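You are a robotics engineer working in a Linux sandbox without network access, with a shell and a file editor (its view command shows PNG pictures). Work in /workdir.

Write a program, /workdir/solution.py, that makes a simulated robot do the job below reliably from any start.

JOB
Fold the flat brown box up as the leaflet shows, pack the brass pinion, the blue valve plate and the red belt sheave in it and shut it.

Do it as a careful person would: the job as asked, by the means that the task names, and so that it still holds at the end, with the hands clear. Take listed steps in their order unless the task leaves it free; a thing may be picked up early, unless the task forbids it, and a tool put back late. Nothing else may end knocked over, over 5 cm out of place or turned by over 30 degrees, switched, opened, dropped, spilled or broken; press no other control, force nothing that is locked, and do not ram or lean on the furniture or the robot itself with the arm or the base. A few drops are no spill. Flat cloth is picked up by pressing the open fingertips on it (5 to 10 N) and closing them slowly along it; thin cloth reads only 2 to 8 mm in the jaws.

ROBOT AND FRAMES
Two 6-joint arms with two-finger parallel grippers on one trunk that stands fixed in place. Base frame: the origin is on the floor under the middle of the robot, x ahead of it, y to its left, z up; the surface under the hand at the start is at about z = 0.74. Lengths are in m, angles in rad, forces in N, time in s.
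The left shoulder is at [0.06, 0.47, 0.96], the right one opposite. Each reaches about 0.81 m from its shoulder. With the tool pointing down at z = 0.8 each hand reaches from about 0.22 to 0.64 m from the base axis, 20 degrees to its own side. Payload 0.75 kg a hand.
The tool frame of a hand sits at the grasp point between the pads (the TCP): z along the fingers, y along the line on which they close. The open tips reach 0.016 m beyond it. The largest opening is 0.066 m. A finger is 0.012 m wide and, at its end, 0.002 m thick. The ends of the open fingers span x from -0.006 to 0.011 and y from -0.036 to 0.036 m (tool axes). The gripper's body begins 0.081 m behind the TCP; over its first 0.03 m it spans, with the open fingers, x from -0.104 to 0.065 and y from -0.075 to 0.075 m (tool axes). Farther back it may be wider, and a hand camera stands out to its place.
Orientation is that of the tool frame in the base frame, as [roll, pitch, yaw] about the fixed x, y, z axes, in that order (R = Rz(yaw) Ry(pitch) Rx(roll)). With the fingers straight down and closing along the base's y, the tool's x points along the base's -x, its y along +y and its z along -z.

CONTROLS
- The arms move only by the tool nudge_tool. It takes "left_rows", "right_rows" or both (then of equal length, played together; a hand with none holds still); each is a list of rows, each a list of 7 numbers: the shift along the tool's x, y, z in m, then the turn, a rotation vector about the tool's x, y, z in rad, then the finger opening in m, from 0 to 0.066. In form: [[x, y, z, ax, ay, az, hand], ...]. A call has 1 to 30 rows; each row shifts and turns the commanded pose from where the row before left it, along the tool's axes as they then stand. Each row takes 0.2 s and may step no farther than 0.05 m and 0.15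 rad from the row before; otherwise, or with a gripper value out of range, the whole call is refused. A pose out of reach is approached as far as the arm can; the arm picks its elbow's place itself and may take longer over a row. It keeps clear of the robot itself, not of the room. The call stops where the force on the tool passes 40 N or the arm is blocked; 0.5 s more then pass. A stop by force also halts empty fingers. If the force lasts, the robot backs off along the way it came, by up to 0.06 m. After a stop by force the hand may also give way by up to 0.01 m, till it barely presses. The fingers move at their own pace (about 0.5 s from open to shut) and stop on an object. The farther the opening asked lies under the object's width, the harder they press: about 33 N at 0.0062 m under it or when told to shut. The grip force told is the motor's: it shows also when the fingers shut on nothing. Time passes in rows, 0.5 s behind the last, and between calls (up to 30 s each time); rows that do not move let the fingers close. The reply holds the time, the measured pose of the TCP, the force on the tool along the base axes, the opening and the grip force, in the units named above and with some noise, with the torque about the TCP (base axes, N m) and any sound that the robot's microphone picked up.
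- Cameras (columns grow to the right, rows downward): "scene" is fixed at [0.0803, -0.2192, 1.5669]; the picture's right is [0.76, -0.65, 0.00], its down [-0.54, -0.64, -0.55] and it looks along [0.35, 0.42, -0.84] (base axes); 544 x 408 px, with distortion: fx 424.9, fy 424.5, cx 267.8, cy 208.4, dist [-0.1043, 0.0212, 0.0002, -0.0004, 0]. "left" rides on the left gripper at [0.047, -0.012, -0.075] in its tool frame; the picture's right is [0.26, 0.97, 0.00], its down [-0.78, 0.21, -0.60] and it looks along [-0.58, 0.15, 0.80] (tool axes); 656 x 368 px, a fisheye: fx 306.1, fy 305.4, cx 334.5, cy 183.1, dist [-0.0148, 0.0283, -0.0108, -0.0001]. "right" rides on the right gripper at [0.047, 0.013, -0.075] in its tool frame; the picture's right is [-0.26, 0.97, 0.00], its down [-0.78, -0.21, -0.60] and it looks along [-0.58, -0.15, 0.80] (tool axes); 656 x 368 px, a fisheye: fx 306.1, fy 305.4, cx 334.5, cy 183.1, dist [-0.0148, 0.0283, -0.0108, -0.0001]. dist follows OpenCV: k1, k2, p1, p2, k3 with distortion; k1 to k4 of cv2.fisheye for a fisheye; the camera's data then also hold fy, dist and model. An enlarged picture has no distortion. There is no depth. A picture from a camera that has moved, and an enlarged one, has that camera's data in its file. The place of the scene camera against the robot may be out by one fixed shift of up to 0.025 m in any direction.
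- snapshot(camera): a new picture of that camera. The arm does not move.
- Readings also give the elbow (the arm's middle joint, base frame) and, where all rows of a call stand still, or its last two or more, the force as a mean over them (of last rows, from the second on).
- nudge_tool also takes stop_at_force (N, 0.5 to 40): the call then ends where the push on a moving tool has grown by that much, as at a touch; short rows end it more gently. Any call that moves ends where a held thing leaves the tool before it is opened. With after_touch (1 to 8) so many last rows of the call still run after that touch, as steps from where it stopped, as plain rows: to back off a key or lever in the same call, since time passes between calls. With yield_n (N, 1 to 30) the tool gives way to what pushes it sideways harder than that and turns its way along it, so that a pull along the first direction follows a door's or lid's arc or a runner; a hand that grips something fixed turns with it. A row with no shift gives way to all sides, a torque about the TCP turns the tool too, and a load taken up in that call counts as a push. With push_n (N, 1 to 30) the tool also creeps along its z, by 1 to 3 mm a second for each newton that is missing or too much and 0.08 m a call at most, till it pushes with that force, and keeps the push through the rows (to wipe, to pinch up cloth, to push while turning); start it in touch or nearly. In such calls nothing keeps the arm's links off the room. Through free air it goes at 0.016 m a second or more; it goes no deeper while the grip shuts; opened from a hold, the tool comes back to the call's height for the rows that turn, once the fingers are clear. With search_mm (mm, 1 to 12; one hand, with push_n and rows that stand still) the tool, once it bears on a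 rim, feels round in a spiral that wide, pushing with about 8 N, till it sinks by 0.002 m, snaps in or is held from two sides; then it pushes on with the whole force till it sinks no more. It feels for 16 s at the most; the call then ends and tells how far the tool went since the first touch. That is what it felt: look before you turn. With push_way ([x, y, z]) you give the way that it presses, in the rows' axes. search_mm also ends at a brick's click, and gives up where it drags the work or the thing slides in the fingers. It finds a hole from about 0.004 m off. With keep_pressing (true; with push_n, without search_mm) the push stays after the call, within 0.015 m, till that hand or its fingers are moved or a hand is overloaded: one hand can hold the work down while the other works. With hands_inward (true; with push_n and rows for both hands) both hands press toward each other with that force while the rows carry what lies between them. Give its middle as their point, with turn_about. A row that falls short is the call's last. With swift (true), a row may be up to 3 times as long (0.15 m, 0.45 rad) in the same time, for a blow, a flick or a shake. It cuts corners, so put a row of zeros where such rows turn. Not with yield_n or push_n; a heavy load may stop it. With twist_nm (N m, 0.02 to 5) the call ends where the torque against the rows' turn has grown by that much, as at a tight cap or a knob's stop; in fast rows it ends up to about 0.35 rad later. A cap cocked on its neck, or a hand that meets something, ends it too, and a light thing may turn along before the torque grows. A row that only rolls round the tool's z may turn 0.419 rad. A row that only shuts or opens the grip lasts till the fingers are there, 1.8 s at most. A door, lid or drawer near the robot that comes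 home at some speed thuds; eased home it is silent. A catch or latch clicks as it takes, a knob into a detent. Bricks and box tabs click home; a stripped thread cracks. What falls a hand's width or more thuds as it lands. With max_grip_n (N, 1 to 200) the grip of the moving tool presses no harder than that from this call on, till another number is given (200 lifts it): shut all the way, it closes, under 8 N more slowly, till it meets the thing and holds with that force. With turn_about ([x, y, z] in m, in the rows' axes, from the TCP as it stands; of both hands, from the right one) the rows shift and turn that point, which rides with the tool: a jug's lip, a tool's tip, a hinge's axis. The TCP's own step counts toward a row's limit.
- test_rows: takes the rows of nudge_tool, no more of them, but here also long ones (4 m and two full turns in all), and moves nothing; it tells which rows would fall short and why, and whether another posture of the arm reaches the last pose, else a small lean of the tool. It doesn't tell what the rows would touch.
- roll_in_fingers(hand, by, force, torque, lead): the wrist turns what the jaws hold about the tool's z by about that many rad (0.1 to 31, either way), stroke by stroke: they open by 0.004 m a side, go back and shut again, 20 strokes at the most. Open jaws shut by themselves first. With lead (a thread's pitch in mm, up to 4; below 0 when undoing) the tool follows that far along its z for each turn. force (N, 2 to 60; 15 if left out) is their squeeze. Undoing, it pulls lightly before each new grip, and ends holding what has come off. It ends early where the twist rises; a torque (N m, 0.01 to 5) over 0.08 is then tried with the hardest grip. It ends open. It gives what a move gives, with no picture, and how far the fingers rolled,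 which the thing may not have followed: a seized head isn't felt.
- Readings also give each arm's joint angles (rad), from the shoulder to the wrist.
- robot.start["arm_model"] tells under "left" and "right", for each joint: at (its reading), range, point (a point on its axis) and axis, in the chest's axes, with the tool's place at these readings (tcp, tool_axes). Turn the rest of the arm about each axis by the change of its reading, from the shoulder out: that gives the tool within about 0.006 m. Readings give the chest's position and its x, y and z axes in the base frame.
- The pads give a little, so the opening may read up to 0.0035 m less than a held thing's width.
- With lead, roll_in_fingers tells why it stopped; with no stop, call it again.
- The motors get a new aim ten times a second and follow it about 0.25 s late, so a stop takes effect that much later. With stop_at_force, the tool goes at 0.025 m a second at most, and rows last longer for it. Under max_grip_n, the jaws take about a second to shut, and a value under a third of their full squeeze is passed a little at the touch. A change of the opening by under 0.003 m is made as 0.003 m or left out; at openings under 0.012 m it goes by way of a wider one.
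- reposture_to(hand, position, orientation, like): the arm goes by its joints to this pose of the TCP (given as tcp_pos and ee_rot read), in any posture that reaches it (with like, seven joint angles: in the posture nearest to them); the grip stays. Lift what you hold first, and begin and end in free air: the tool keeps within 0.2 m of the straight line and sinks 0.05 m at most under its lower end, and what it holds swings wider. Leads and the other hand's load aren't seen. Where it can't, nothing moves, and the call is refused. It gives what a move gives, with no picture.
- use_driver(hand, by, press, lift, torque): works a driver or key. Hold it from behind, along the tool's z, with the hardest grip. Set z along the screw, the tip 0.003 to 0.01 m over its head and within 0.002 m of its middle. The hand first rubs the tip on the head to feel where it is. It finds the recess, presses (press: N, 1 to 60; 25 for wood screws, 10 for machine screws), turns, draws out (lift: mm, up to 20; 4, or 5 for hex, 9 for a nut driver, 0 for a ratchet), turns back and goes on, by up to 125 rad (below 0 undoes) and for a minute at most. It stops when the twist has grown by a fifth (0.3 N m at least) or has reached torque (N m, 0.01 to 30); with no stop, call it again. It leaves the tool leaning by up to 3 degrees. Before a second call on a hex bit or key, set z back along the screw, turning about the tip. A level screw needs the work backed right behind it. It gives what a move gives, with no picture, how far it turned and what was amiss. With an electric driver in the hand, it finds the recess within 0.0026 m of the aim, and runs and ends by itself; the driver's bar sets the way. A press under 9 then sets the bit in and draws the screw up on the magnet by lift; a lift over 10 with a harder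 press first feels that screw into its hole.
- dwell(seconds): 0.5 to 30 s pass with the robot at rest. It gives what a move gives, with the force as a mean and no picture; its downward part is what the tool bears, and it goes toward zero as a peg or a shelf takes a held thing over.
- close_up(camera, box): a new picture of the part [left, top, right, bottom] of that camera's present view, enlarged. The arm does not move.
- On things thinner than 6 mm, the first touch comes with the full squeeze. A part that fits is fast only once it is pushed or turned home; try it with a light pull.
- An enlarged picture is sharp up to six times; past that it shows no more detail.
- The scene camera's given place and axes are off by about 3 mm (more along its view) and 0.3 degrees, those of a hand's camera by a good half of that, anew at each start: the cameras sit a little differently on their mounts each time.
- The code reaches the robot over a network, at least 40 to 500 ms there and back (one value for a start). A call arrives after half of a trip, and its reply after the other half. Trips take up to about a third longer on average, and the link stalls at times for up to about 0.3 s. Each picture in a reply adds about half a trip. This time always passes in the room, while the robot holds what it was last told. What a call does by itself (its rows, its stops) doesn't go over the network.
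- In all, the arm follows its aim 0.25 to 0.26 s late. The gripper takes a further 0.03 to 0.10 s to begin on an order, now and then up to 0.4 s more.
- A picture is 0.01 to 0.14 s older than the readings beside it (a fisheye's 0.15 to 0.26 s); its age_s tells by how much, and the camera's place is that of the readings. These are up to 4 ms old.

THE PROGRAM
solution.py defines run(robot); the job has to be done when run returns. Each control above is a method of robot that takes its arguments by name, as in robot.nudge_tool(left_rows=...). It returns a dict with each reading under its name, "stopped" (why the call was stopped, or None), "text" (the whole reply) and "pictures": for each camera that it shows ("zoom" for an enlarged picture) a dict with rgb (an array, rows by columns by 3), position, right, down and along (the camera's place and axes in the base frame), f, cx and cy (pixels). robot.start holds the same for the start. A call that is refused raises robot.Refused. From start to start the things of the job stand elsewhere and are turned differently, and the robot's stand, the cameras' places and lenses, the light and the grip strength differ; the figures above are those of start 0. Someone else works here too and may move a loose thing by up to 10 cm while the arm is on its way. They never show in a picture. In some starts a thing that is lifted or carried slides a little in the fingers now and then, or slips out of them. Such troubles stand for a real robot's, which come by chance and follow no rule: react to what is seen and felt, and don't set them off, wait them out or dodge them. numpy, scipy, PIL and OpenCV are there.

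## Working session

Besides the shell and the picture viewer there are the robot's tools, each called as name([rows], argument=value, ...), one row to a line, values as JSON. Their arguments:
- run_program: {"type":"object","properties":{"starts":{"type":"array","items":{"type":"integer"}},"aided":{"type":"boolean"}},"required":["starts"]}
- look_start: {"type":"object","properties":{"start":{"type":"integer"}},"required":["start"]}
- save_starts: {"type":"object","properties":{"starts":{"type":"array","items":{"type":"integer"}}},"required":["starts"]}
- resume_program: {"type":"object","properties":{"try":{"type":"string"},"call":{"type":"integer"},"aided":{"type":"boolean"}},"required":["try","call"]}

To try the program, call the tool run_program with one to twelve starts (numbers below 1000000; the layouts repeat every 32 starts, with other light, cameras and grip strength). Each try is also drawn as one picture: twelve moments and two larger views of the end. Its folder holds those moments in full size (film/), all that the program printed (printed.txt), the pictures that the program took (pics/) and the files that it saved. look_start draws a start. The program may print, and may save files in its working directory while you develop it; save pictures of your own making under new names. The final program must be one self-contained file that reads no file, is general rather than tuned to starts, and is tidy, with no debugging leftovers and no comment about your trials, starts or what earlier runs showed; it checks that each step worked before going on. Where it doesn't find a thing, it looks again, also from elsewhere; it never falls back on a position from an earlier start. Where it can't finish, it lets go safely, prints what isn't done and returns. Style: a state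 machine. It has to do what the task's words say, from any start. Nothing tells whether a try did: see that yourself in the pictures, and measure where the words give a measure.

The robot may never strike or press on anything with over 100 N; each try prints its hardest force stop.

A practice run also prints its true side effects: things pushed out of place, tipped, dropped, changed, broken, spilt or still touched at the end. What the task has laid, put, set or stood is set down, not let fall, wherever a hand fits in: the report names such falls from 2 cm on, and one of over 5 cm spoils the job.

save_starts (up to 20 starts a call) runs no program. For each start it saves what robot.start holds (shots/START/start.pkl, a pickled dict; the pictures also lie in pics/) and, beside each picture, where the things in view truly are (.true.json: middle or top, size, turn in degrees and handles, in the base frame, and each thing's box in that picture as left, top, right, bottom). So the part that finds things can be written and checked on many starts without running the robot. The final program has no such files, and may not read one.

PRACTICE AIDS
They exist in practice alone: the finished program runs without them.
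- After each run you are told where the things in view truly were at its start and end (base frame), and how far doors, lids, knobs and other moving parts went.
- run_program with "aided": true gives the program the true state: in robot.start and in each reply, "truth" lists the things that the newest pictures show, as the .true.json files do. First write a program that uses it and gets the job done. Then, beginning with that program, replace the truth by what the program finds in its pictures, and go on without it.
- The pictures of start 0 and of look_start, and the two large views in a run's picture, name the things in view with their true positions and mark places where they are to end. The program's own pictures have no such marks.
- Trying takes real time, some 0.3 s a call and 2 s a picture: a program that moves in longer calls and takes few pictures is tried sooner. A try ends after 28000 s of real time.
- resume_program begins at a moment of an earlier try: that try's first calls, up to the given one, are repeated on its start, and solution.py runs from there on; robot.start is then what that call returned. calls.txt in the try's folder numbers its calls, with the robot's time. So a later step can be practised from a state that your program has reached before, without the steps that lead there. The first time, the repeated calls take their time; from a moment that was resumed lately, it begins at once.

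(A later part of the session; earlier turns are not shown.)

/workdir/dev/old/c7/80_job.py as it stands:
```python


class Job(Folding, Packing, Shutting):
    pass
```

```bash
cd /workdir && ls dev && wc -l dev/*.py && cat dev/50_job.py
```

```text
10_math.py
20_box.py
30_arm.py
40_sight.py
45_parts.py
50_job.py
60_pack.py
70_lid.py
80_job.py
dbg.py
dry.py
ed.py
final
geo.py
harness.py
leaflet.png
load.py
mk
mont.py
old
out
partset.py
plans.py
relook.py
    60 dev/10_math.py
   137 dev/20_box.py
   216 dev/30_arm.py
   314 dev/40_sight.py
    65 dev/45_parts.py
   560 dev/50_job.py
   190 dev/60_pack.py
   224 dev/70_lid.py
    99 dev/80_job.py
    18 dev/dbg.py
    31 dev/dry.py
     4 dev/ed.py
    38 dev/geo.py
    98 dev/harness.py
     8 dev/load.py
    11 dev/mont.py
    42 dev/partset.py
    12 dev/plans.py
    17 dev/relook.py
  2144 total


# The job

DOWN = np.diag([-1.0, 1.0, -1.0])
SAFE = TABLE + 0.08
KEPT = 0.645  # the share of a further bend that a crease keeps
SIDES = {1: "far", -1: "near"}
FRONT = ("front wall", "wall top", "inner wall")
FRONT_SHAPES = [dict(zip(FRONT, angles)) for angles in (
    (0, 0, 0), (1, 16, 1), (20, 20, 5), (45, 20, 5), (48, 45, 15), (50, 50, 42), (90, 88, 91))]
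EAR_LEANS = {("far", "back"): (-5, -24, 180), ("near", "back"): (2, -20, 180),
             ("far", "front"): (3, 32, 0), ("near", "front"): (0, 22, 0)}


def sweep(crease, low, high):
    """Guesses at one crease."""
    return [{crease: angle} for angle in np.arange(low, high + 1, 3.0)]


def finger_corners(axes, outward, opening, depth):
    """The corners of the finger on the outward side, from its tip up to that height over the tool's point."""
    side, corners = np.sign(axes[:, 1] @ outward), []
    for a in (1, -1):
        for thickness, flare in ((0.0, 0.087), (0.0015, 0.42)):
            end, edge = axes @ [0.0055 * a, side * (opening / 2 + thickness), 0], axes @ [0.36 * a, side * flare, -1]
            corners += [end, end + edge * (depth - end[2]) / edge[2]]
    return np.array(corners)


class Hands:
    """Looking, travelling and the ways of handling card that all steps share."""

    def __init__(self, robot):
        self.robot, self.arms = robot, Arms(robot)
        self.left, self.right = self.arms.both
        self.tracker = Tracker(self.arms)
        self.scene = View(robot.start["pictures"]["scene"], "scene")
        self.parts = parts()
        self.brink = np.array([0.34, -0.28])  # the table's near and right edge, as far as they have been seen

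    @property
    def box(self):
        return self.tracker.box

    def view(self, arm=None):
        camera = arm.name if arm else "scene"
        view = View(self.robot.snapshot(camera=camera)["pictures"][camera], camera, arm)
        view.correct(self.tracker.mount[camera])
        if not arm:
            self.brink = np.minimum(self.brink, view.table_limits())
        return view

    def overview(self, middle, size):
        """An enlarged picture of the scene camera round a point."""
        whole = self.scene
        whole.correct(self.tracker.mount["scene"])
        limits = np.array(whole.rgb.shape[1::-1]) - 1
        half = size * whole.picture["f"] / np.linalg.norm(middle - whole.eye) * np.array([4 / 3, 1])
        half = np.minimum(half, limits / 2)
        centre = np.clip(whole.project(middle), half, limits - half)
        frame = [int(x) for x in (*(centre - half), *(centre + half))]
        view = View(self.robot.close_up(camera="scene", box=frame)["pictures"]["zoom"], "scene")
        view.correct(self.tracker.mount["scene"])
        return view

    def look(self, mm=3.0, degrees=2.0, folds=(), calibrating=False):
        """Finds the box anew with all cameras. Folds holds lists of guesses at the creases that may have moved."""
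        self.arms.play()
        tracker, angles = self.tracker, self.box.angle
        views = [self.overview(self.box.at(0, 50, 20), 0.22 + mm / 300), self.view(self.left), self.view(self.right)]
        for guesses in folds:
            tracker.expect({crease: angles[crease] for crease in guesses[0]}, 6)
        self.misfit = tracker.misfit(views)  #dev
        lost = not calibrating and (mm > 15 or tracker.misfit(views) > 0.12)
        if lost:
            tracker.relocate(views, folds[0] if folds else [])
        for _ in range(2):
            before = self.box.origin.copy()
            tracker.loosen(mm, degrees)
            for guesses in folds:
                apart = [sum(abs(guess[crease] - angles[crease]) for crease in guess) for guess in guesses]
                tracker.expect(guesses[np.argmax(tracker.scan(views, guesses) - apart)], 6)
            self.fits = [tracker.update(view, calibrating) for view in views]
            if not folds or (not lost and np.linalg.norm(self.box.origin - before) < 0.004):
                break
        return views

    def tool(self, toward_u, toward_v, closing):
        """Tool axes that lean by so many degrees from straight down; closing is a heading on the box."""
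        along = self.box.way(np.tan(np.radians(toward_u)), np.tan(np.radians(toward_v)), -1)
        return tool_axes(along, self.box.way(cos(closing), sin(closing), 0))

    @staticmethod
    def upright(arm, point, roll):
        """Tool axes that lean away from the shoulder no more than it takes to reach the point."""
        heading = np.arctan2(*(point - arm.shoulder)[1::-1])
        for lean in np.arange(0, 50, 0.5):
            axes = rz(heading) @ ry(-np.radians(lean)) @ DOWN @ rz(np.radians(roll))
            if np.linalg.norm(point - (HAND + TIP[2]) * axes[:, 2] - arm.shoulder) < 0.555:
                break
        return axes

    @staticmethod
    def rise(arm, height=SAFE):
        if arm.last.force.any():
            arm.line(force=np.zeros(3), rows=2)
        tip = arm.target[0]
        if tip[2] < height:
            arm.line([tip[0], tip[1], height], pace=0.025)

    def hover(self, arm, tip, axes, opening, height=SAFE):
        """Travels to a place over this one."""
        self.rise(arm, height)
        arm.swing(np.array([tip[0], tip[1], max(height, tip[2])]), axes, opening)

    @staticmethod
    def land(arm, tip, force):
        """Comes down until the lowest corner of the fingertips bears on the point's level."""
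        tip = tip + UP * 0.0055 * abs(arm.target[1][2, 0])
        if arm.target[0][2] > tip[2] + 0.02:
            arm.line(tip + 0.02 * UP, pace=0.025)
        arm.line(tip, pace=0.007)
        arm.line(force=-force * UP, rows=2 + int(force / 10))

    def pin(self, arm, u, v, axes, force=25.0, w=3):
        """Holds the card down with the shut fingertips."""
        self.hover(arm, self.box.at(u, v, w), axes, 0.0)
        self.arms.level()
        self.land(arm, self.box.at(u, v, w - 1), force)

    def drag(self, goal, *arms):
        """Slides the box under the hands that pin it. A hand that reads a high force eases off for the way."""
        self.arms.play()
        self.note('drag', *[f'{a.name[0]} {a.last.force[2]:.0f} F{np.round(a.force)} z{a.miss[2]*1000:.0f}' for a in arms])  #dev
        box, forces = self.box, [arm.last.force * UP for arm in arms]
        spots = [box.local(arm.target[0]) for arm in arms]
        rows = 2 + int(max(np.linalg.norm(goal.at(*spot) - box.at(*spot)) for spot in spots) / 0.012)
        for arm, spot in zip(arms, spots):
            press = abs(arm.last.force[2]) - np.clip(arm.force[2] - 25, 0, 7)
            arm.line(force=press * (0.35 * unit(goal.at(*spot) - box.at(*spot) + 1e-9) - UP))
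        turn = wrap(goal.yaw - box.yaw)
        for share in np.arange(1, rows + 1) / rows:
            between = Box(*(box.origin + (goal.origin - box.origin) * share)[:2], box.yaw + turn * share)
            for arm, spot in zip(arms, spots):
                tip = between.at(*spot)
                arm.line(tip, self.upright(arm, tip, -90 * arm.side) if len(arms) > 1 else None, pace=0.03)
        for arm, force in zip(arms, forces):
            arm.wait(1)
            arm.line(force=force)
        self.arms.play()
        box.axes = goal.axes
        box.origin = box.origin + np.mean([arm.pose[0] - box.at(*spot) for arm, spot in zip(arms, spots)], 0) * (1, 1, 0)

    def site(self, x, y, yaw):
        """A place for the box, moved ahead where the table's edge asks for it."""
        return Box(max(x, self.brink[0] + 0.07), y, yaw)

    def shift(self, arm, x, y):
        """Slides the box there under the one hand that pins it."""
        goal = self.site(x, y, self.box.yaw)
        if np.linalg.norm(self.box.origin - goal.origin) > 0.012:
            self.drag(goal, arm)

    def check_hold(self, arm, folds=()):
        """Looks whether the fingertips have kept their place on the card."""
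        self.arms.play()
        spot = self.box.local(arm.pose[0])
        views = self.look(8, 3, folds)
        if np.linalg.norm((self.box.local(arm.pose[0]) - spot)[:2]) > 20:
            raise Trouble("the fingertips have slid on the card")
        return views

    def stroke(self, goal, left, right):
        """Pins the box at two points and takes it to the goal. Where only one hand reaches, it slides the box unturned."""
        points = {arm: point for arm, point in zip(self.arms.both, (left, right))
                  if np.linalg.norm(point - arm.shoulder) < 0.72}
        if not points:
            raise OutOfReach("the box is out of reach")
        for arm, point in points.items():
            self.hover(arm, point, self.upright(arm, point, -90 * arm.side), 0.0)
        self.arms.level()
        for arm, point in points.items():
            self.land(arm, point, 18)
        before = self.box.origin.copy()
        self.look()
        if np.linalg.norm(self.box.origin - before) < 0.02:
            self.drag(goal if len(points) > 1 else Box(*goal.origin[:2], self.box.yaw), *points)
        for arm in points:
            self.rise(arm)
        self.look(20, 5)

    def turn_round(self):
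        """Turns a blank whose lid does not lie to the left about its middle, well short of the leaflet."""
        hub = np.array([max(0.33, self.brink[0] + 0.1), 0.1, TABLE])

        def spot(way):
            points = [self.box.at(0, MIDDLE, 2) + radius * way for radius in (0.08, 0.09, 0.1, 0.07)]
            return max(points, key=lambda point: min(margin(*self.box.local(point)[:2]), 8))

        for strokes in range(9):
            if abs(self.box.yaw) < (0.3 if strokes else 0.8):
                return
            centred = np.linalg.norm(self.box.at(0, MIDDLE, 0) - hub) < 0.04
            turn = np.clip(-self.box.yaw, -1, 1) * centred
            yaw, spoke = self.box.yaw + turn, rz(-turn / 2)[:, 1]
            self.stroke(Box(*(hub - MIDDLE / 1000 * rz(yaw)[:, 1])[:2], yaw), spot(spoke), spot(-spoke))
        raise Trouble("the blank does not turn")

    def line_up(self, x, y):
        """Slides and turns the box under both hands until it lies there, square to the robot."""
        goal = self.site(x, y, -0.02)

        def spot(outer, inner, least):
            point = self.box.at(0, outer, 2)
            return point if point[0] > max(least, self.brink[0] + 0.025) else self.box.at(0, inner, 2)

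        for _ in range(5):
            if np.linalg.norm(self.box.origin - goal.origin) < 0.02 and abs(self.box.yaw) < 0.06:
                return
            flat = self.box.angle["front wall"] + self.box.angle["wall top"] < 10
            self.stroke(goal, spot(190, 70, 0.29), spot(-150 if flat else -30, -30, 0.26))
        raise Trouble("the box does not slide into place")

    def straighten(self):
        if abs(self.box.yaw) > 0.16:
            self.line_up(0.39, 0.06)

    def stand_by(self, *arms):
        """Takes hands off the work and to their own side."""
        for arm in arms:
            with suppress(OutOfReach):
                self.rise(arm, TABLE + 0.12)
            point = np.array([0.38, 0.06 + 0.28 * arm.side, TABLE + 0.2])
            arm.swing(point, rz(-arm.side * 1.5) @ DOWN, OPEN)


class Flap:
    """A panel whose neighbour lies flat, and the finger that works on it from outside."""

    def __init__(self, box, name, along, width, axes, opening):
        _, pivot, axis, _ = PANELS[name]
        self.name, self.width, self.axes, self.opening = name, width / 1000, axes, opening
        self.crease = box.at(*(np.array(pivot) + along * np.abs(axis)), 1.5)
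        self.out = box.way(axis[1] * -1, axis[0], 0)
        self.finger = axes[:, 1] * np.sign(axes[:, 1] @ self.out) * opening / 2

    def spoke(self, degrees):
        return self.out * cos(degrees) + UP * sin(degrees)

    def tip(self, degrees, radius, under=HALF):
        """Where the tool is when its outer finger is at the panel's outer face."""
        return self.crease + radius * self.spoke(degrees) - under * self.spoke(degrees + 90) - self.finger


class Card(Hands):
    """Raising and bending panels."""

    def raise_edge(self, arm, holder, flap, push, top):
        """Lifts a flat panel's edge by friction."""
        start = flap.tip(0, flap.width + 0.006)
        self.land(arm, start, 4)
        drop = arm.target[0] - start
        self.arms.level()
        holder.line(force=holder.last.force + 0.65 * push * flap.out, rows=4)
        arm.line(flap.tip(0, flap.width) + drop, force=-push * flap.out - 5 * UP, rows=4)
        arm.wait(1)
        self.probe('pushed')  #dev
        arm.line(force=-push * flap.out, rows=2)
        for degrees in np.linspace(0, top, 2 + int(np.radians(top) * flap.width / 0.0025))[1:]:
            lift = min(1, degrees / 16) * 0.25 / flap.width * flap.spoke(degrees + 90)
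            press = push * np.interp(degrees, (26, 38), (1, 0.8)) * flap.spoke(0.85 * degrees)
            arm.line(flap.tip(degrees, flap.width) + drop, force=lift - press)
        arm.wait(1)
        self.probe('lifted')  #dev

    def let_down(self, arm, holder, flap):
        """Draws the finger back from a raised edge."""
        self.arms.level()
        holder.line(force=holder.last.force * UP, rows=2)
        arm.line(force=np.zeros(3), rows=2)
        tip = arm.target[0]
        reach = (flap.tip(0, flap.width + 0.012) - tip) @ flap.out
        arm.line(tip + reach * flap.out + 0.008 * UP, pace=0.015)

    def bend(self, arm, flap, peak, moment):
        """Gets behind a raised panel, bends it that far and waits for the crease to set."""
        now, radius = self.box.angle[flap.name], flap.width - 0.011
        drop = UP * 0.0055 * abs(flap.axes[2, 0])
        under = UP * np.clip(flap.width * sin(now), 0.003, 0.009)
        outside = flap.tip(now, flap.width) + drop - under + (0.010 + 0.01 * (now > 45)) * flap.out
        arm.line(outside + under + 0.02 * UP, flap.axes, flap.opening, pace=0.025)
        arm.line(outside, pace=0.012)
        arm.line(flap.tip(now, flap.width) + drop - under, force=-6 * flap.out * (now < 30), rows=3)
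        for degrees in np.arange(now + 6, 61, 6):
            push = 0.7 * moment / flap.width * flap.spoke(degrees + 90) - 5 * cos(1.5 * degrees) * flap.spoke(degrees)
            arm.line(flap.tip(degrees, flap.width) + drop - under, force=push)
        self.probe('60')  #dev
        for degrees in np.linspace(max(now, 66), peak, int(peak / 6) - 9):
            push = np.interp(degrees, (66, 160), (0.6, 1)) * moment / radius * flap.spoke(degrees + 90)
            arm.line(flap.tip(degrees, radius) + drop * np.interp(degrees, (90, 130), (0, 1)), force=push)
        for _ in range(4):
            arm.wait(2)
            self.arms.play()
            short = -arm.miss @ flap.spoke(peak + 90)
            self.probe(f'short {short*1000:.1f}')  #dev
            if short < 0.001:
                arm.line(force=arm.last.force * (0.8 if short < 0 else 1))
                break
            arm.line(force=arm.last.force + min(3, 0.3 + 500 * short) * flap.spoke(peak + 90), rows=2)
        arm.wait(16)
        self.probe('peak')  #dev
        arm.line(force=np.zeros(3), rows=3)
        arm.line(arm.target[0] * (1, 1, 0) + (flap.crease[2] + flap.width + 0.012) * UP + 0.012 * flap.out, pace=0.008)
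        self.rise(arm)

    def fold_up(self, name, width, lifting, bending, least, goal, moment):
        """The left hand folds a panel until it stays up. Lifting and bending tell where and how the hand does each."""
        arm, holder = self.left, self.right
        peak = (goal + 10) / KEPT

        def flap(along, lean, opening):
            return Flap(self.box, name, along, width, self.tool(*lean), opening)

        for _ in range(8):
            if self.box.angle[name] >= least:
                return
            if self.box.angle[name] < 7:
                arm.line(flap(*lifting).tip(0, width / 1000 + 0.009) + 0.02 * UP, flap(*lifting).axes, OPEN, pace=0.025)
                self.raise_edge(arm, holder, flap(*lifting), 14, 35)
                self.let_down(arm, holder, flap(*lifting))
                self.box.angle[name] = 16
                self.look(folds=[sweep(name, 0, 60)])
                continue
            self.bend(arm, flap(*bending), peak, moment)
            ears = [ear for ear in CREASES if PANELS[ear][0] == name]
            self.box.angle.update({name: goal, **dict.fromkeys(ears, -20)})
            self.look(folds=[sweep(name, 0, 120)] + [sweep(ear, -60, 30) for ear in ears])
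            if self.box.angle[name] > goal - 25:
                peak = min(172, peak + (goal - self.box.angle[name]) / KEPT)
        raise Trouble(f"the {name} does not stay up")


class Folding(Card):
    """From the blank to the tray."""

    def fold_side(self, sign):
        lean = (-11 * sign, -22 if sign > 0 else -12, 180 + 10 * sign)
        self.straighten()
        if sign < 0:
            self.hover(self.left, self.box.at(0, 110, 0), self.tool(*lean), OPEN)
        self.pin(self.right, -40 if sign > 0 else 30, -20, self.tool(6, 32, 0))
        self.shift(self.right, 0.385 if sign > 0 else 0.425, 0.085)
        self.hover(self.left, self.box.at(112 * sign, 5, 0), self.tool(*lean), OPEN)
        self.check_hold(self.right)
        self.fold_up(SIDES[sign] + " side", 45, (5, lean, OPEN), (50, lean, OPEN), 83, 88, 0.24)

    def fold_ear(self, arm, name, axes, peak):
        """Comes down astride the ear and sweeps it round the corner; low at first, or the side would tip in."""
        side, (_, v), _, outline = PANELS[name]
        u = PANELS[side][1][0]
        radius = (max(abs(corner[1] - v) for corner in outline) - 15) / 1000

        def way(degrees):
            return self.box.way(-np.sign(u) * sin(degrees), np.sign(v) * cos(degrees), 0)

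        def pose(degrees, clear=0.0):
            along, inward = way(degrees), way(degrees + 90)
            height, opening = np.interp(degrees, (60, 110), (13, 26)), np.interp(degrees, (-30, 20), (OPEN, 0.036))
            corners = finger_corners(axes, self.box.way(u, 0, 0), opening, (42 - height) / 1000)
            tip = self.box.at(u, v, height) + (radius - corners[::2].mean(0) @ along) * along
            return tip - (max(corners @ inward) + HALF + clear) * inward, axes, opening

        first = min(self.box.angle[name], 0) - 8
        self.hover(arm, *pose(first, 0.005))
        arm.line(*pose(first, 0.005), pace=0.015)
        self.probe('down')  #dev
        for degrees in np.linspace(first, peak, 24):
            push = np.interp(degrees, (first, first + 30, 150), (0, 1.5, 2.5))
            arm.line(*pose(degrees), force=push * way(degrees + 90))
        arm.wait(16)
        self.probe('ear')  #dev
        for degrees in np.linspace(peak - 15, 70, 4):
            arm.line(*pose(degrees), force=np.zeros(3))
        self.tracker.expect({name: 90, side: self.box.angle[side] - 4}, 5)

    def fold_ears(self, end):
        arm, holder = (self.left, self.right) if end == "back" else (self.right, self.left)
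        ears = [f"{side} {end} ear" for side in ("near", "far")]

        def step_back():
            self.hover(arm, self.box.at(0, 130 * arm.side, 0), self.tool(*EAR_LEANS["near", end]), 0.036)

        self.straighten()
        step_back()
        if end == "back":
            self.pin(holder, 0, -35, self.tool(0, 32, 0))
            self.shift(holder, 0.40, 0.08)
        else:
            self.pin(holder, 0, 35, self.tool(0, -30, 180))
            self.shift(holder, 0.385, 0.015)
        for _ in range(6):
            step_back()
            self.check_hold(holder, [sweep(ear, -45, 90) for ear in ears])
            out = [ear for ear in ears if self.box.angle[ear] < 45]
            self.tracker.expect({ear: 90 for ear in ears if ear not in out}, 2)
            if not out:
                return
            side = out[0].split()[0]
            self.fold_ear(arm, out[0], self.tool(*EAR_LEANS[side, end]), 170 if side == "far" else 162)
        raise Trouble(f"the {end} ears do not turn in")

    def square_side(self, arm, sign):
        """Pushes a side upright until its ears stand on the base."""
        axes, out, opening = self.tool(*EAR_LEANS[SIDES[sign], "front"]), self.box.way(sign, 0, 0), 0.036
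        finger = axes[:, 1] * np.sign(axes[:, 1] @ out) * opening / 2
        outside, against = (self.box.at(sign * u, -40, 38) - finger for u in (109, 93))
        self.hover(arm, outside, axes, opening)
        arm.line(outside, pace=0.015)
        arm.line(against, force=-3 * out, rows=4)
        arm.wait(3)
        self.probe('square')  #dev
        arm.line((outside + against) / 2, force=np.zeros(3), rows=2)
        self.rise(arm)
        self.tracker.expect({SIDES[sign] + " side": 89}, 3)

    def front_spot(self, wall, top, inner, radius):
        """Where a point of the inner wall's outer face is at these angles: mm inside the wall's crease and over it."""
        folded = self.box.copy({"front wall": wall, "wall top": top, "inner wall": inner})
        return folded.local(folded.on("inner wall", 0, -128.2 - radius, -1.5))[1:] + (76.5, -1.5)

    def kink_front(self, arm, holder):
        """Lifts the inner wall's edge and pushes it on, so that the wall top takes a set."""
        flap = Flap(self.box, "front wall", 0, 96, arm.target[1], OPEN)
        self.raise_edge(arm, holder, flap, 14, 12)
        for angles in np.linspace((3, 12, 11), (1, 40, 14), 10)[1:]:
            a, b = self.front_spot(*angles, 44.3)
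            arm.line(self.box.at(0, a - 76.5, b + 0.5) - flap.finger, force=-13 * flap.spoke(angles.sum() - 20))
        arm.wait(3)
        self.probe('kinked')  #dev
        self.let_down(arm, holder, flap)
        self.tracker.expect(FRONT_SHAPES[1], 3)

    def at_front(self, arm, a, b, elevation, gap, push, shut=False, **how):
        """Moves the front fingertip a mm inside the front wall's crease and b mm over it."""
        centre = self.box.at(0, a - 76.5 - gap / 2 * sin(elevation), b + 1.5 - gap / 2 * cos(elevation))
        arm.line(centre, self.tool(0, 90 - elevation, 90), 0.0 if shut else gap / 1000, self.box.way(0, *push), **how)

    def raise_front(self, arm):
        """The front finger gets under the inner wall's edge and raises the wall against the ears."""
        go, now = partial(self.at_front, arm), np.array([self.box.angle[crease] for crease in FRONT])

        def behind(angles):
            edge, face = (self.front_spot(*angles, r) for r in (44.3, np.interp(sum(angles), (90, 120), (29, 22))))
            share = np.interp(sum(angles), (70, 100), (0, 1))
            return np.maximum((1 - share) * (edge + (1, -16)) + share * face, (-100, 3))

        a, b = behind(now)
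        go(a - 15, b + 30, 58, 0, (0, 0))
        go(a - 11, b, 58, 0, (0, 0))
        go(a, b, 58, 0, (4, 0), rows=3)
        self.probe('under')  #dev
        for more in np.r_[2:9:2, np.arange(88 - now[0], 9, -5)[::-1]]:
            angles = now + (more, min(14, 1.4 * more), min(7, 0.7 * more))
            tilt = max(70, sum(angles))
            go(*behind(angles), 58, np.interp(angles[0], (45, 88), (0, 66)), 4.5 * np.array([sin(tilt), cos(tilt)]))

    def raise_curled(self, arm):
        """The rear finger raises a wall that has sprung back, while the front finger keeps over the inner wall."""
        def go(wall, a, b, push):
            slope = np.interp(wall, (48, 88), (35, 58))
            tip = a - 24 * cos(wall) + 66 * sin(slope), b + 24 * sin(wall) + 66 * cos(slope)
            self.at_front(arm, *tip, slope, 66, (push, 0))

        first = self.box.angle["front wall"]
        go(first, -60, 40, 0)
        go(first, -45, 0, 0)
        arm.wait(1)
        for share in np.linspace(0, 1, 10):
            go(first + share * (90 - first), -1.5, 0, 8 * share)
            self.probe('c')  #dev

    def roll_over(self, arm):
        """The front finger rolls the inner wall over the ears; the rear finger keeps the front wall upright."""
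        for turn in np.arange(145, self.box.angle["wall top"] + self.box.angle["inner wall"] + 23, -6.5)[::-1]:
            top = min(92, turn - 12)
            spot = self.front_spot(90, top, turn - top, np.interp(turn, (105, 140), (22, 29)))
            elevation, rear = np.interp(turn, (80, 150), (58, 87)), np.interp(turn, (85, 100, 130), (-30, -12, -1.5))
            push = np.interp(turn, (35, 55, 120, 180), (6, 10, 10, 8)) * np.array([max(0, cos(turn)), -max(0.3, sin(turn))])
            self.at_front(arm, *spot, elevation, min(66, (spot[0] - rear) / sin(elevation)), push)
        self.probe('rolled')  #dev

    def seat_tabs(self, arm):
        """Pinches the double wall and rocks it, which lifts the tabs over the base and into their slots."""
        for _ in range(3):
            self.at_front(arm, 22.5, 9, 91, 24, (0, -2), rows=4)
            self.at_front(arm, 12, 9, 90, 14, (0, 0), shut=True, rows=5)
            self.at_front(arm, 9, 11, 79, 11, (0, 1), shut=True, rows=5)
            arm.wait(1)
            self.at_front(arm, 8.5, 9, 88, 10, (0, -3), shut=True, rows=4)
            self.arms.play()
            self.probe('seated')  #dev
            if arm.opening < 0.011:
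                break
        thin = 0.006 < arm.opening < 0.011
        for _ in range(3 * thin):
            self.at_front(arm, 8.5, 9, 84, 10, (0, 0), shut=True, rows=3)
            self.at_front(arm, 8.5, 8, 97, 10, (0, -18), shut=True, rows=5)
            arm.wait(1)
            arm.line(force=np.zeros(3), rows=2)
            self.at_front(arm, 11.5, 9, 94, 16, (0, 0), rows=2)
            self.at_front(arm, 11.5, 9, 84, 16, (0, 0), rows=2)
            self.arms.play()
            self.probe('pushed')  #dev
            if self.arms.clicks:
                break
        arm.line(opening=0.03 if thin else OPEN, force=np.zeros(3), rows=3)
        self.rise(arm, SAFE + 0.04)

    def lift_front(self, arm, holder):
        """Brings the inner wall's edge high enough for a finger to get under it."""
        lean = (8, 16, 80)
        self.hover(arm, self.box.at(0, -150, 100), self.tool(*lean), OPEN)
        self.look()
        for _ in range(5):
            if self.box.on("inner wall", 0, -172.5)[2] > TABLE + 0.009:
                return
            arm.line(self.box.at(0, -150, 30), self.tool(*lean))
            self.kink_front(arm, holder)
            self.look(folds=[sweep("wall top", 0, 60)])
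        raise Trouble("the front wall's edge does not come up")

    def fold_front(self):
        arm, holder = self.right, self.left
        self.straighten()
        self.hover(arm, self.box.at(0, -130, 110), self.tool(*EAR_LEANS["near", "front"]), 0.036)
        self.pin(holder, 0, 38, self.tool(0, -30, 180))
        self.shift(holder, 0.385, 0.055)
        self.check_hold(holder)
        if self.box.angle["front wall"] < 30:
            for sign in SIDES:
                self.square_side(arm, sign)
            self.lift_front(arm, holder)
        if self.box.angle["inner wall"] < 70:
            self.arms.clicks = 0
            (self.raise_front if self.box.angle["front wall"] < 30 else self.raise_curled)(arm)
            self.probe('upright')  #dev
            self.roll_over(arm)
        if not self.arms.clicks:
            self.seat_tabs(arm)
        self.look(folds=[FRONT_SHAPES[3:]])
        if self.box.angle["inner wall"] < 70:
            raise Trouble("the front wall has sprung back")
        self.tracker.expect(FRONT_SHAPES[-1], 1)
        self.pin(arm, 0, -71, self.tool(10, -2, 0), 20, 49)
        self.rise(arm)
        self.arms.play()
        self.probe('pressed')  #dev
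        if not self.arms.clicks:
            raise Trouble("the front wall's tabs did not click home")
```

```bash
cd /workdir && cat dev/80_job.py && cat /tmp/e.py && cat dev/dry.py
```

```text
class State(Enum):
    FIND = "find the box"
    CLEAR = "put the parts aside"
    TURN = "turn the blank round"
    PLACE = "slide the box into reach"
    FAR_SIDE = "fold up the far side"
    NEAR_SIDE = "fold up the near side"
    BACK_EARS = "turn in the back ears"
    FRONT_EARS = "turn in the front ears"
    FRONT_WALL = "roll the front wall over the ears"
    BACK_WALL = "raise the back wall"
    PACK = "pack the three parts"
    FAR_WING = "fold the lid's far wing"
    NEAR_WING = "fold the lid's near wing"
    FLAP = "fold the lid's flap"
    SHUT = "shut the lid"
    DONE = "done"


ORDER = list(State)
TRIES = 4
# The creases that a state may leave anywhere when it is broken off
LOOSE = {State.FAR_SIDE: [sweep("far side", 0, 120)],
         State.NEAR_SIDE: [sweep("near side", 0, 120)],
         State.FRONT_WALL: [FRONT_SHAPES],
         State.BACK_WALL: [LID_SHAPES],
         State.PACK: [LID_SHAPES],
         State.FAR_WING: [LID_SHAPES, sweep("far wing", 0, 120)],
         State.NEAR_WING: [LID_SHAPES, sweep("near wing", 0, 120)],
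         State.FLAP: [LID_SHAPES, sweep("flap", 0, 90)],
         State.SHUT: [LID_SHAPES, sweep("flap", 30, 90)]}


class Job(Folding, Packing, Shutting):
    """The state machine. A step that has checked its work leads to the next state; one in trouble is done again."""

    def find_box(self):
        """Finds the blank, then learns the errors of the arms by looking at it from several postures."""
        box, area = self.tracker.search([self.scene], 180, np.inf)
        self.note('area', area)  #dev
        if area < 0.046:
            self.stand_by(self.left, self.right)
            self.arms.play()
            box, area = self.tracker.search([self.view(arm) for arm in (None, *self.arms.both)], 180, np.inf)
        if area < 0.029:
            raise Trouble("the box is not to be seen")
        self.tracker.box = box
        self.tracker.loosen(30, 4)
        for lean, spin, height in ((0, 0, 0.20), (40, -80, 0.10), (15, 80, 0.12), (45, 20, 0.09)):
            for arm in self.arms.both:
                axes = rz(-arm.side * (1.0 + lean / 80)) @ ry(-np.radians(lean)) @ DOWN @ rz(np.radians(spin))
                arm.swing(np.array([0.38, 0.08 + 0.14 * arm.side, TABLE + height]), axes)
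            self.look(0, 0, calibrating=True)

    def step(self, state):
        return {State.FIND: self.find_box,
                State.CLEAR: self.clear_ground,
                State.TURN: self.turn_round,
                State.PLACE: partial(self.line_up, 0.385, 0.09),
                State.FAR_SIDE: partial(self.fold_side, 1),
                State.NEAR_SIDE: partial(self.fold_side, -1),
                State.BACK_EARS: partial(self.fold_ears, "back"),
                State.FRONT_EARS: partial(self.fold_ears, "front"),
                State.FRONT_WALL: self.fold_front,
                State.BACK_WALL: self.raise_back,
                State.PACK: self.pack_all,
                State.FAR_WING: partial(self.fold_wing, 1),
                State.NEAR_WING: partial(self.fold_wing, -1),
                State.FLAP: self.fold_flap,
                State.SHUT: self.shut_lid}[state]

    def let_go(self, folds):
        """Takes both hands off the work and looks at it afresh."""
        for _ in range(3):
            with suppress(Trouble, self.robot.Refused):
                for arm in self.arms.both:
                    arm.steps = []
                    arm.line(opening=arm.opening + 0.014 * (arm.opening > 0.002), force=np.zeros(3), rows=4)
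                self.stand_by(self.left, self.right)
                self.look(20, 5, folds)
                return

    def run(self, state=State.FIND):
        troubles = Counter()
        while state is not State.DONE and troubles[state] < TRIES:
            self.entered(state)  #dev
            try:
                self.step(state)()
                state = ORDER[ORDER.index(state) + 1]
            except (Trouble, self.robot.Refused) as trouble:
                print(f"Trying to {state.value}: {trouble}")
                troubles[state] += 1
                self.let_go(LOOSE.get(state, ()))
                if isinstance(trouble, Undone) and troubles[state] < TRIES:
                    state = trouble.state
        left = [later.value for later in ORDER[ORDER.index(state):-1]]
        print("Not done: " + ", ".join(left) if left else "The box is folded, packed and shut.")
exec(open('/workdir/dev/dry.py').read())
for edge,yaw in ((0.2,-173),(0.3,120)):
    j=dry(0.437,0.119,yaw); j.brink=np.array([edge,-0.5]); j.turn_round(); print(np.round(j.box.origin,3),np.degrees(j.box.yaw))
# offline walk-through with clearance figures
exec(open('/workdir/dev/load.py').read())
import pickle
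class Dry(Job):
    verbose=True
    def look(self,*a,**k): self.arms.play(); return [99]*3
def _play(self,**o):
    import inspect
    who=[f.function for f in inspect.stack()[1:4] if f.function not in ('look','<module>')]
    if not any(a.steps for a in self.both): return
    n=max(len(a.steps) for a in self.both); self.level(); box=self.job.box
    gap=(1e9,0); body={a.name:(1e9,'') for a in self.both}; q3={a.name:9 for a in self.both}; q5=dict(q3); dq=dict.fromkeys(q3,0); xm=dict(q3); xx=dict.fromkeys(q3,0); last=None
    for i,st in enumerate(zip(*[a.steps for a in self.both])):
        if last is not None and all(np.allclose(s.q,l.q) for s,l in zip(st,last)): continue
        C=[]
        for k,(a,s) in enumerate(zip(self.both,st)):
            c=cloud(*a.place(s.q),s.opening); C.append(np.vstack(c)[::3]); P=c[2][::2]
            g={SHORT.get(k,k):v for k,v in panel_gap(box,P[P[:,2]<TABLE+0.26]).items()} if (P[:,2]<TABLE+0.26).any() else {}; g['table']=(P[:,2].min()-TABLE)*1000
            m=min(g,key=g.get); body[a.name]=min(body[a.name],(g[m],f'{m}@{i}'))
            q3[a.name]=min(q3[a.name],s.q[2]); q5[a.name]=min(q5[a.name],abs(s.q[4])); low=C[-1][C[-1][:,2]<0.875]
            if len(low): xm[a.name]=min(xm[a.name],low[:,0].min()); xx[a.name]=max(xx[a.name],low[:,0].max())
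            if last is not None: dq[a.name]=max(dq[a.name],np.abs(s.q-last[k].q).max())
        gap=min(gap,(cKDTree(C[0]).query(C[1])[0].min()*1000,i)); last=st
    print(f"{'/'.join(who[:2]):28s} n={n:3d} gap={gap[0]:.0f}@{gap[1]} "+' | '.join(f"{a.name[0]}: body {body[a.name][0]:.0f} {body[a.name][1]} q3 {q3[a.name]:.2f} q5 {q5[a.name]:.2f} dq {dq[a.name]:.2f} x {xm[a.name]:.2f}..{xx[a.name]:.2f} q456 {np.round(a.steps[-1].q[3:],1)}" for a in self.both))
    for a in self.both: a.done=a.steps[-1]; a.q=a.done.q.copy(); a.opening=a.done.opening; a.steps=[]

Arms.play=_play
def dry(x,y,yaw=0,angles={}):
    job=Dry(Fake(pickle.load(open('/workdir/shots/8/start.pkl','rb')))); job.arms.job=job; job.tracker.box=Box(x,y,np.radians(yaw)).copy(angles); return job
Dry.probe=lambda s,t:None
Dry.note=Dry.found=lambda s,*a:None
```

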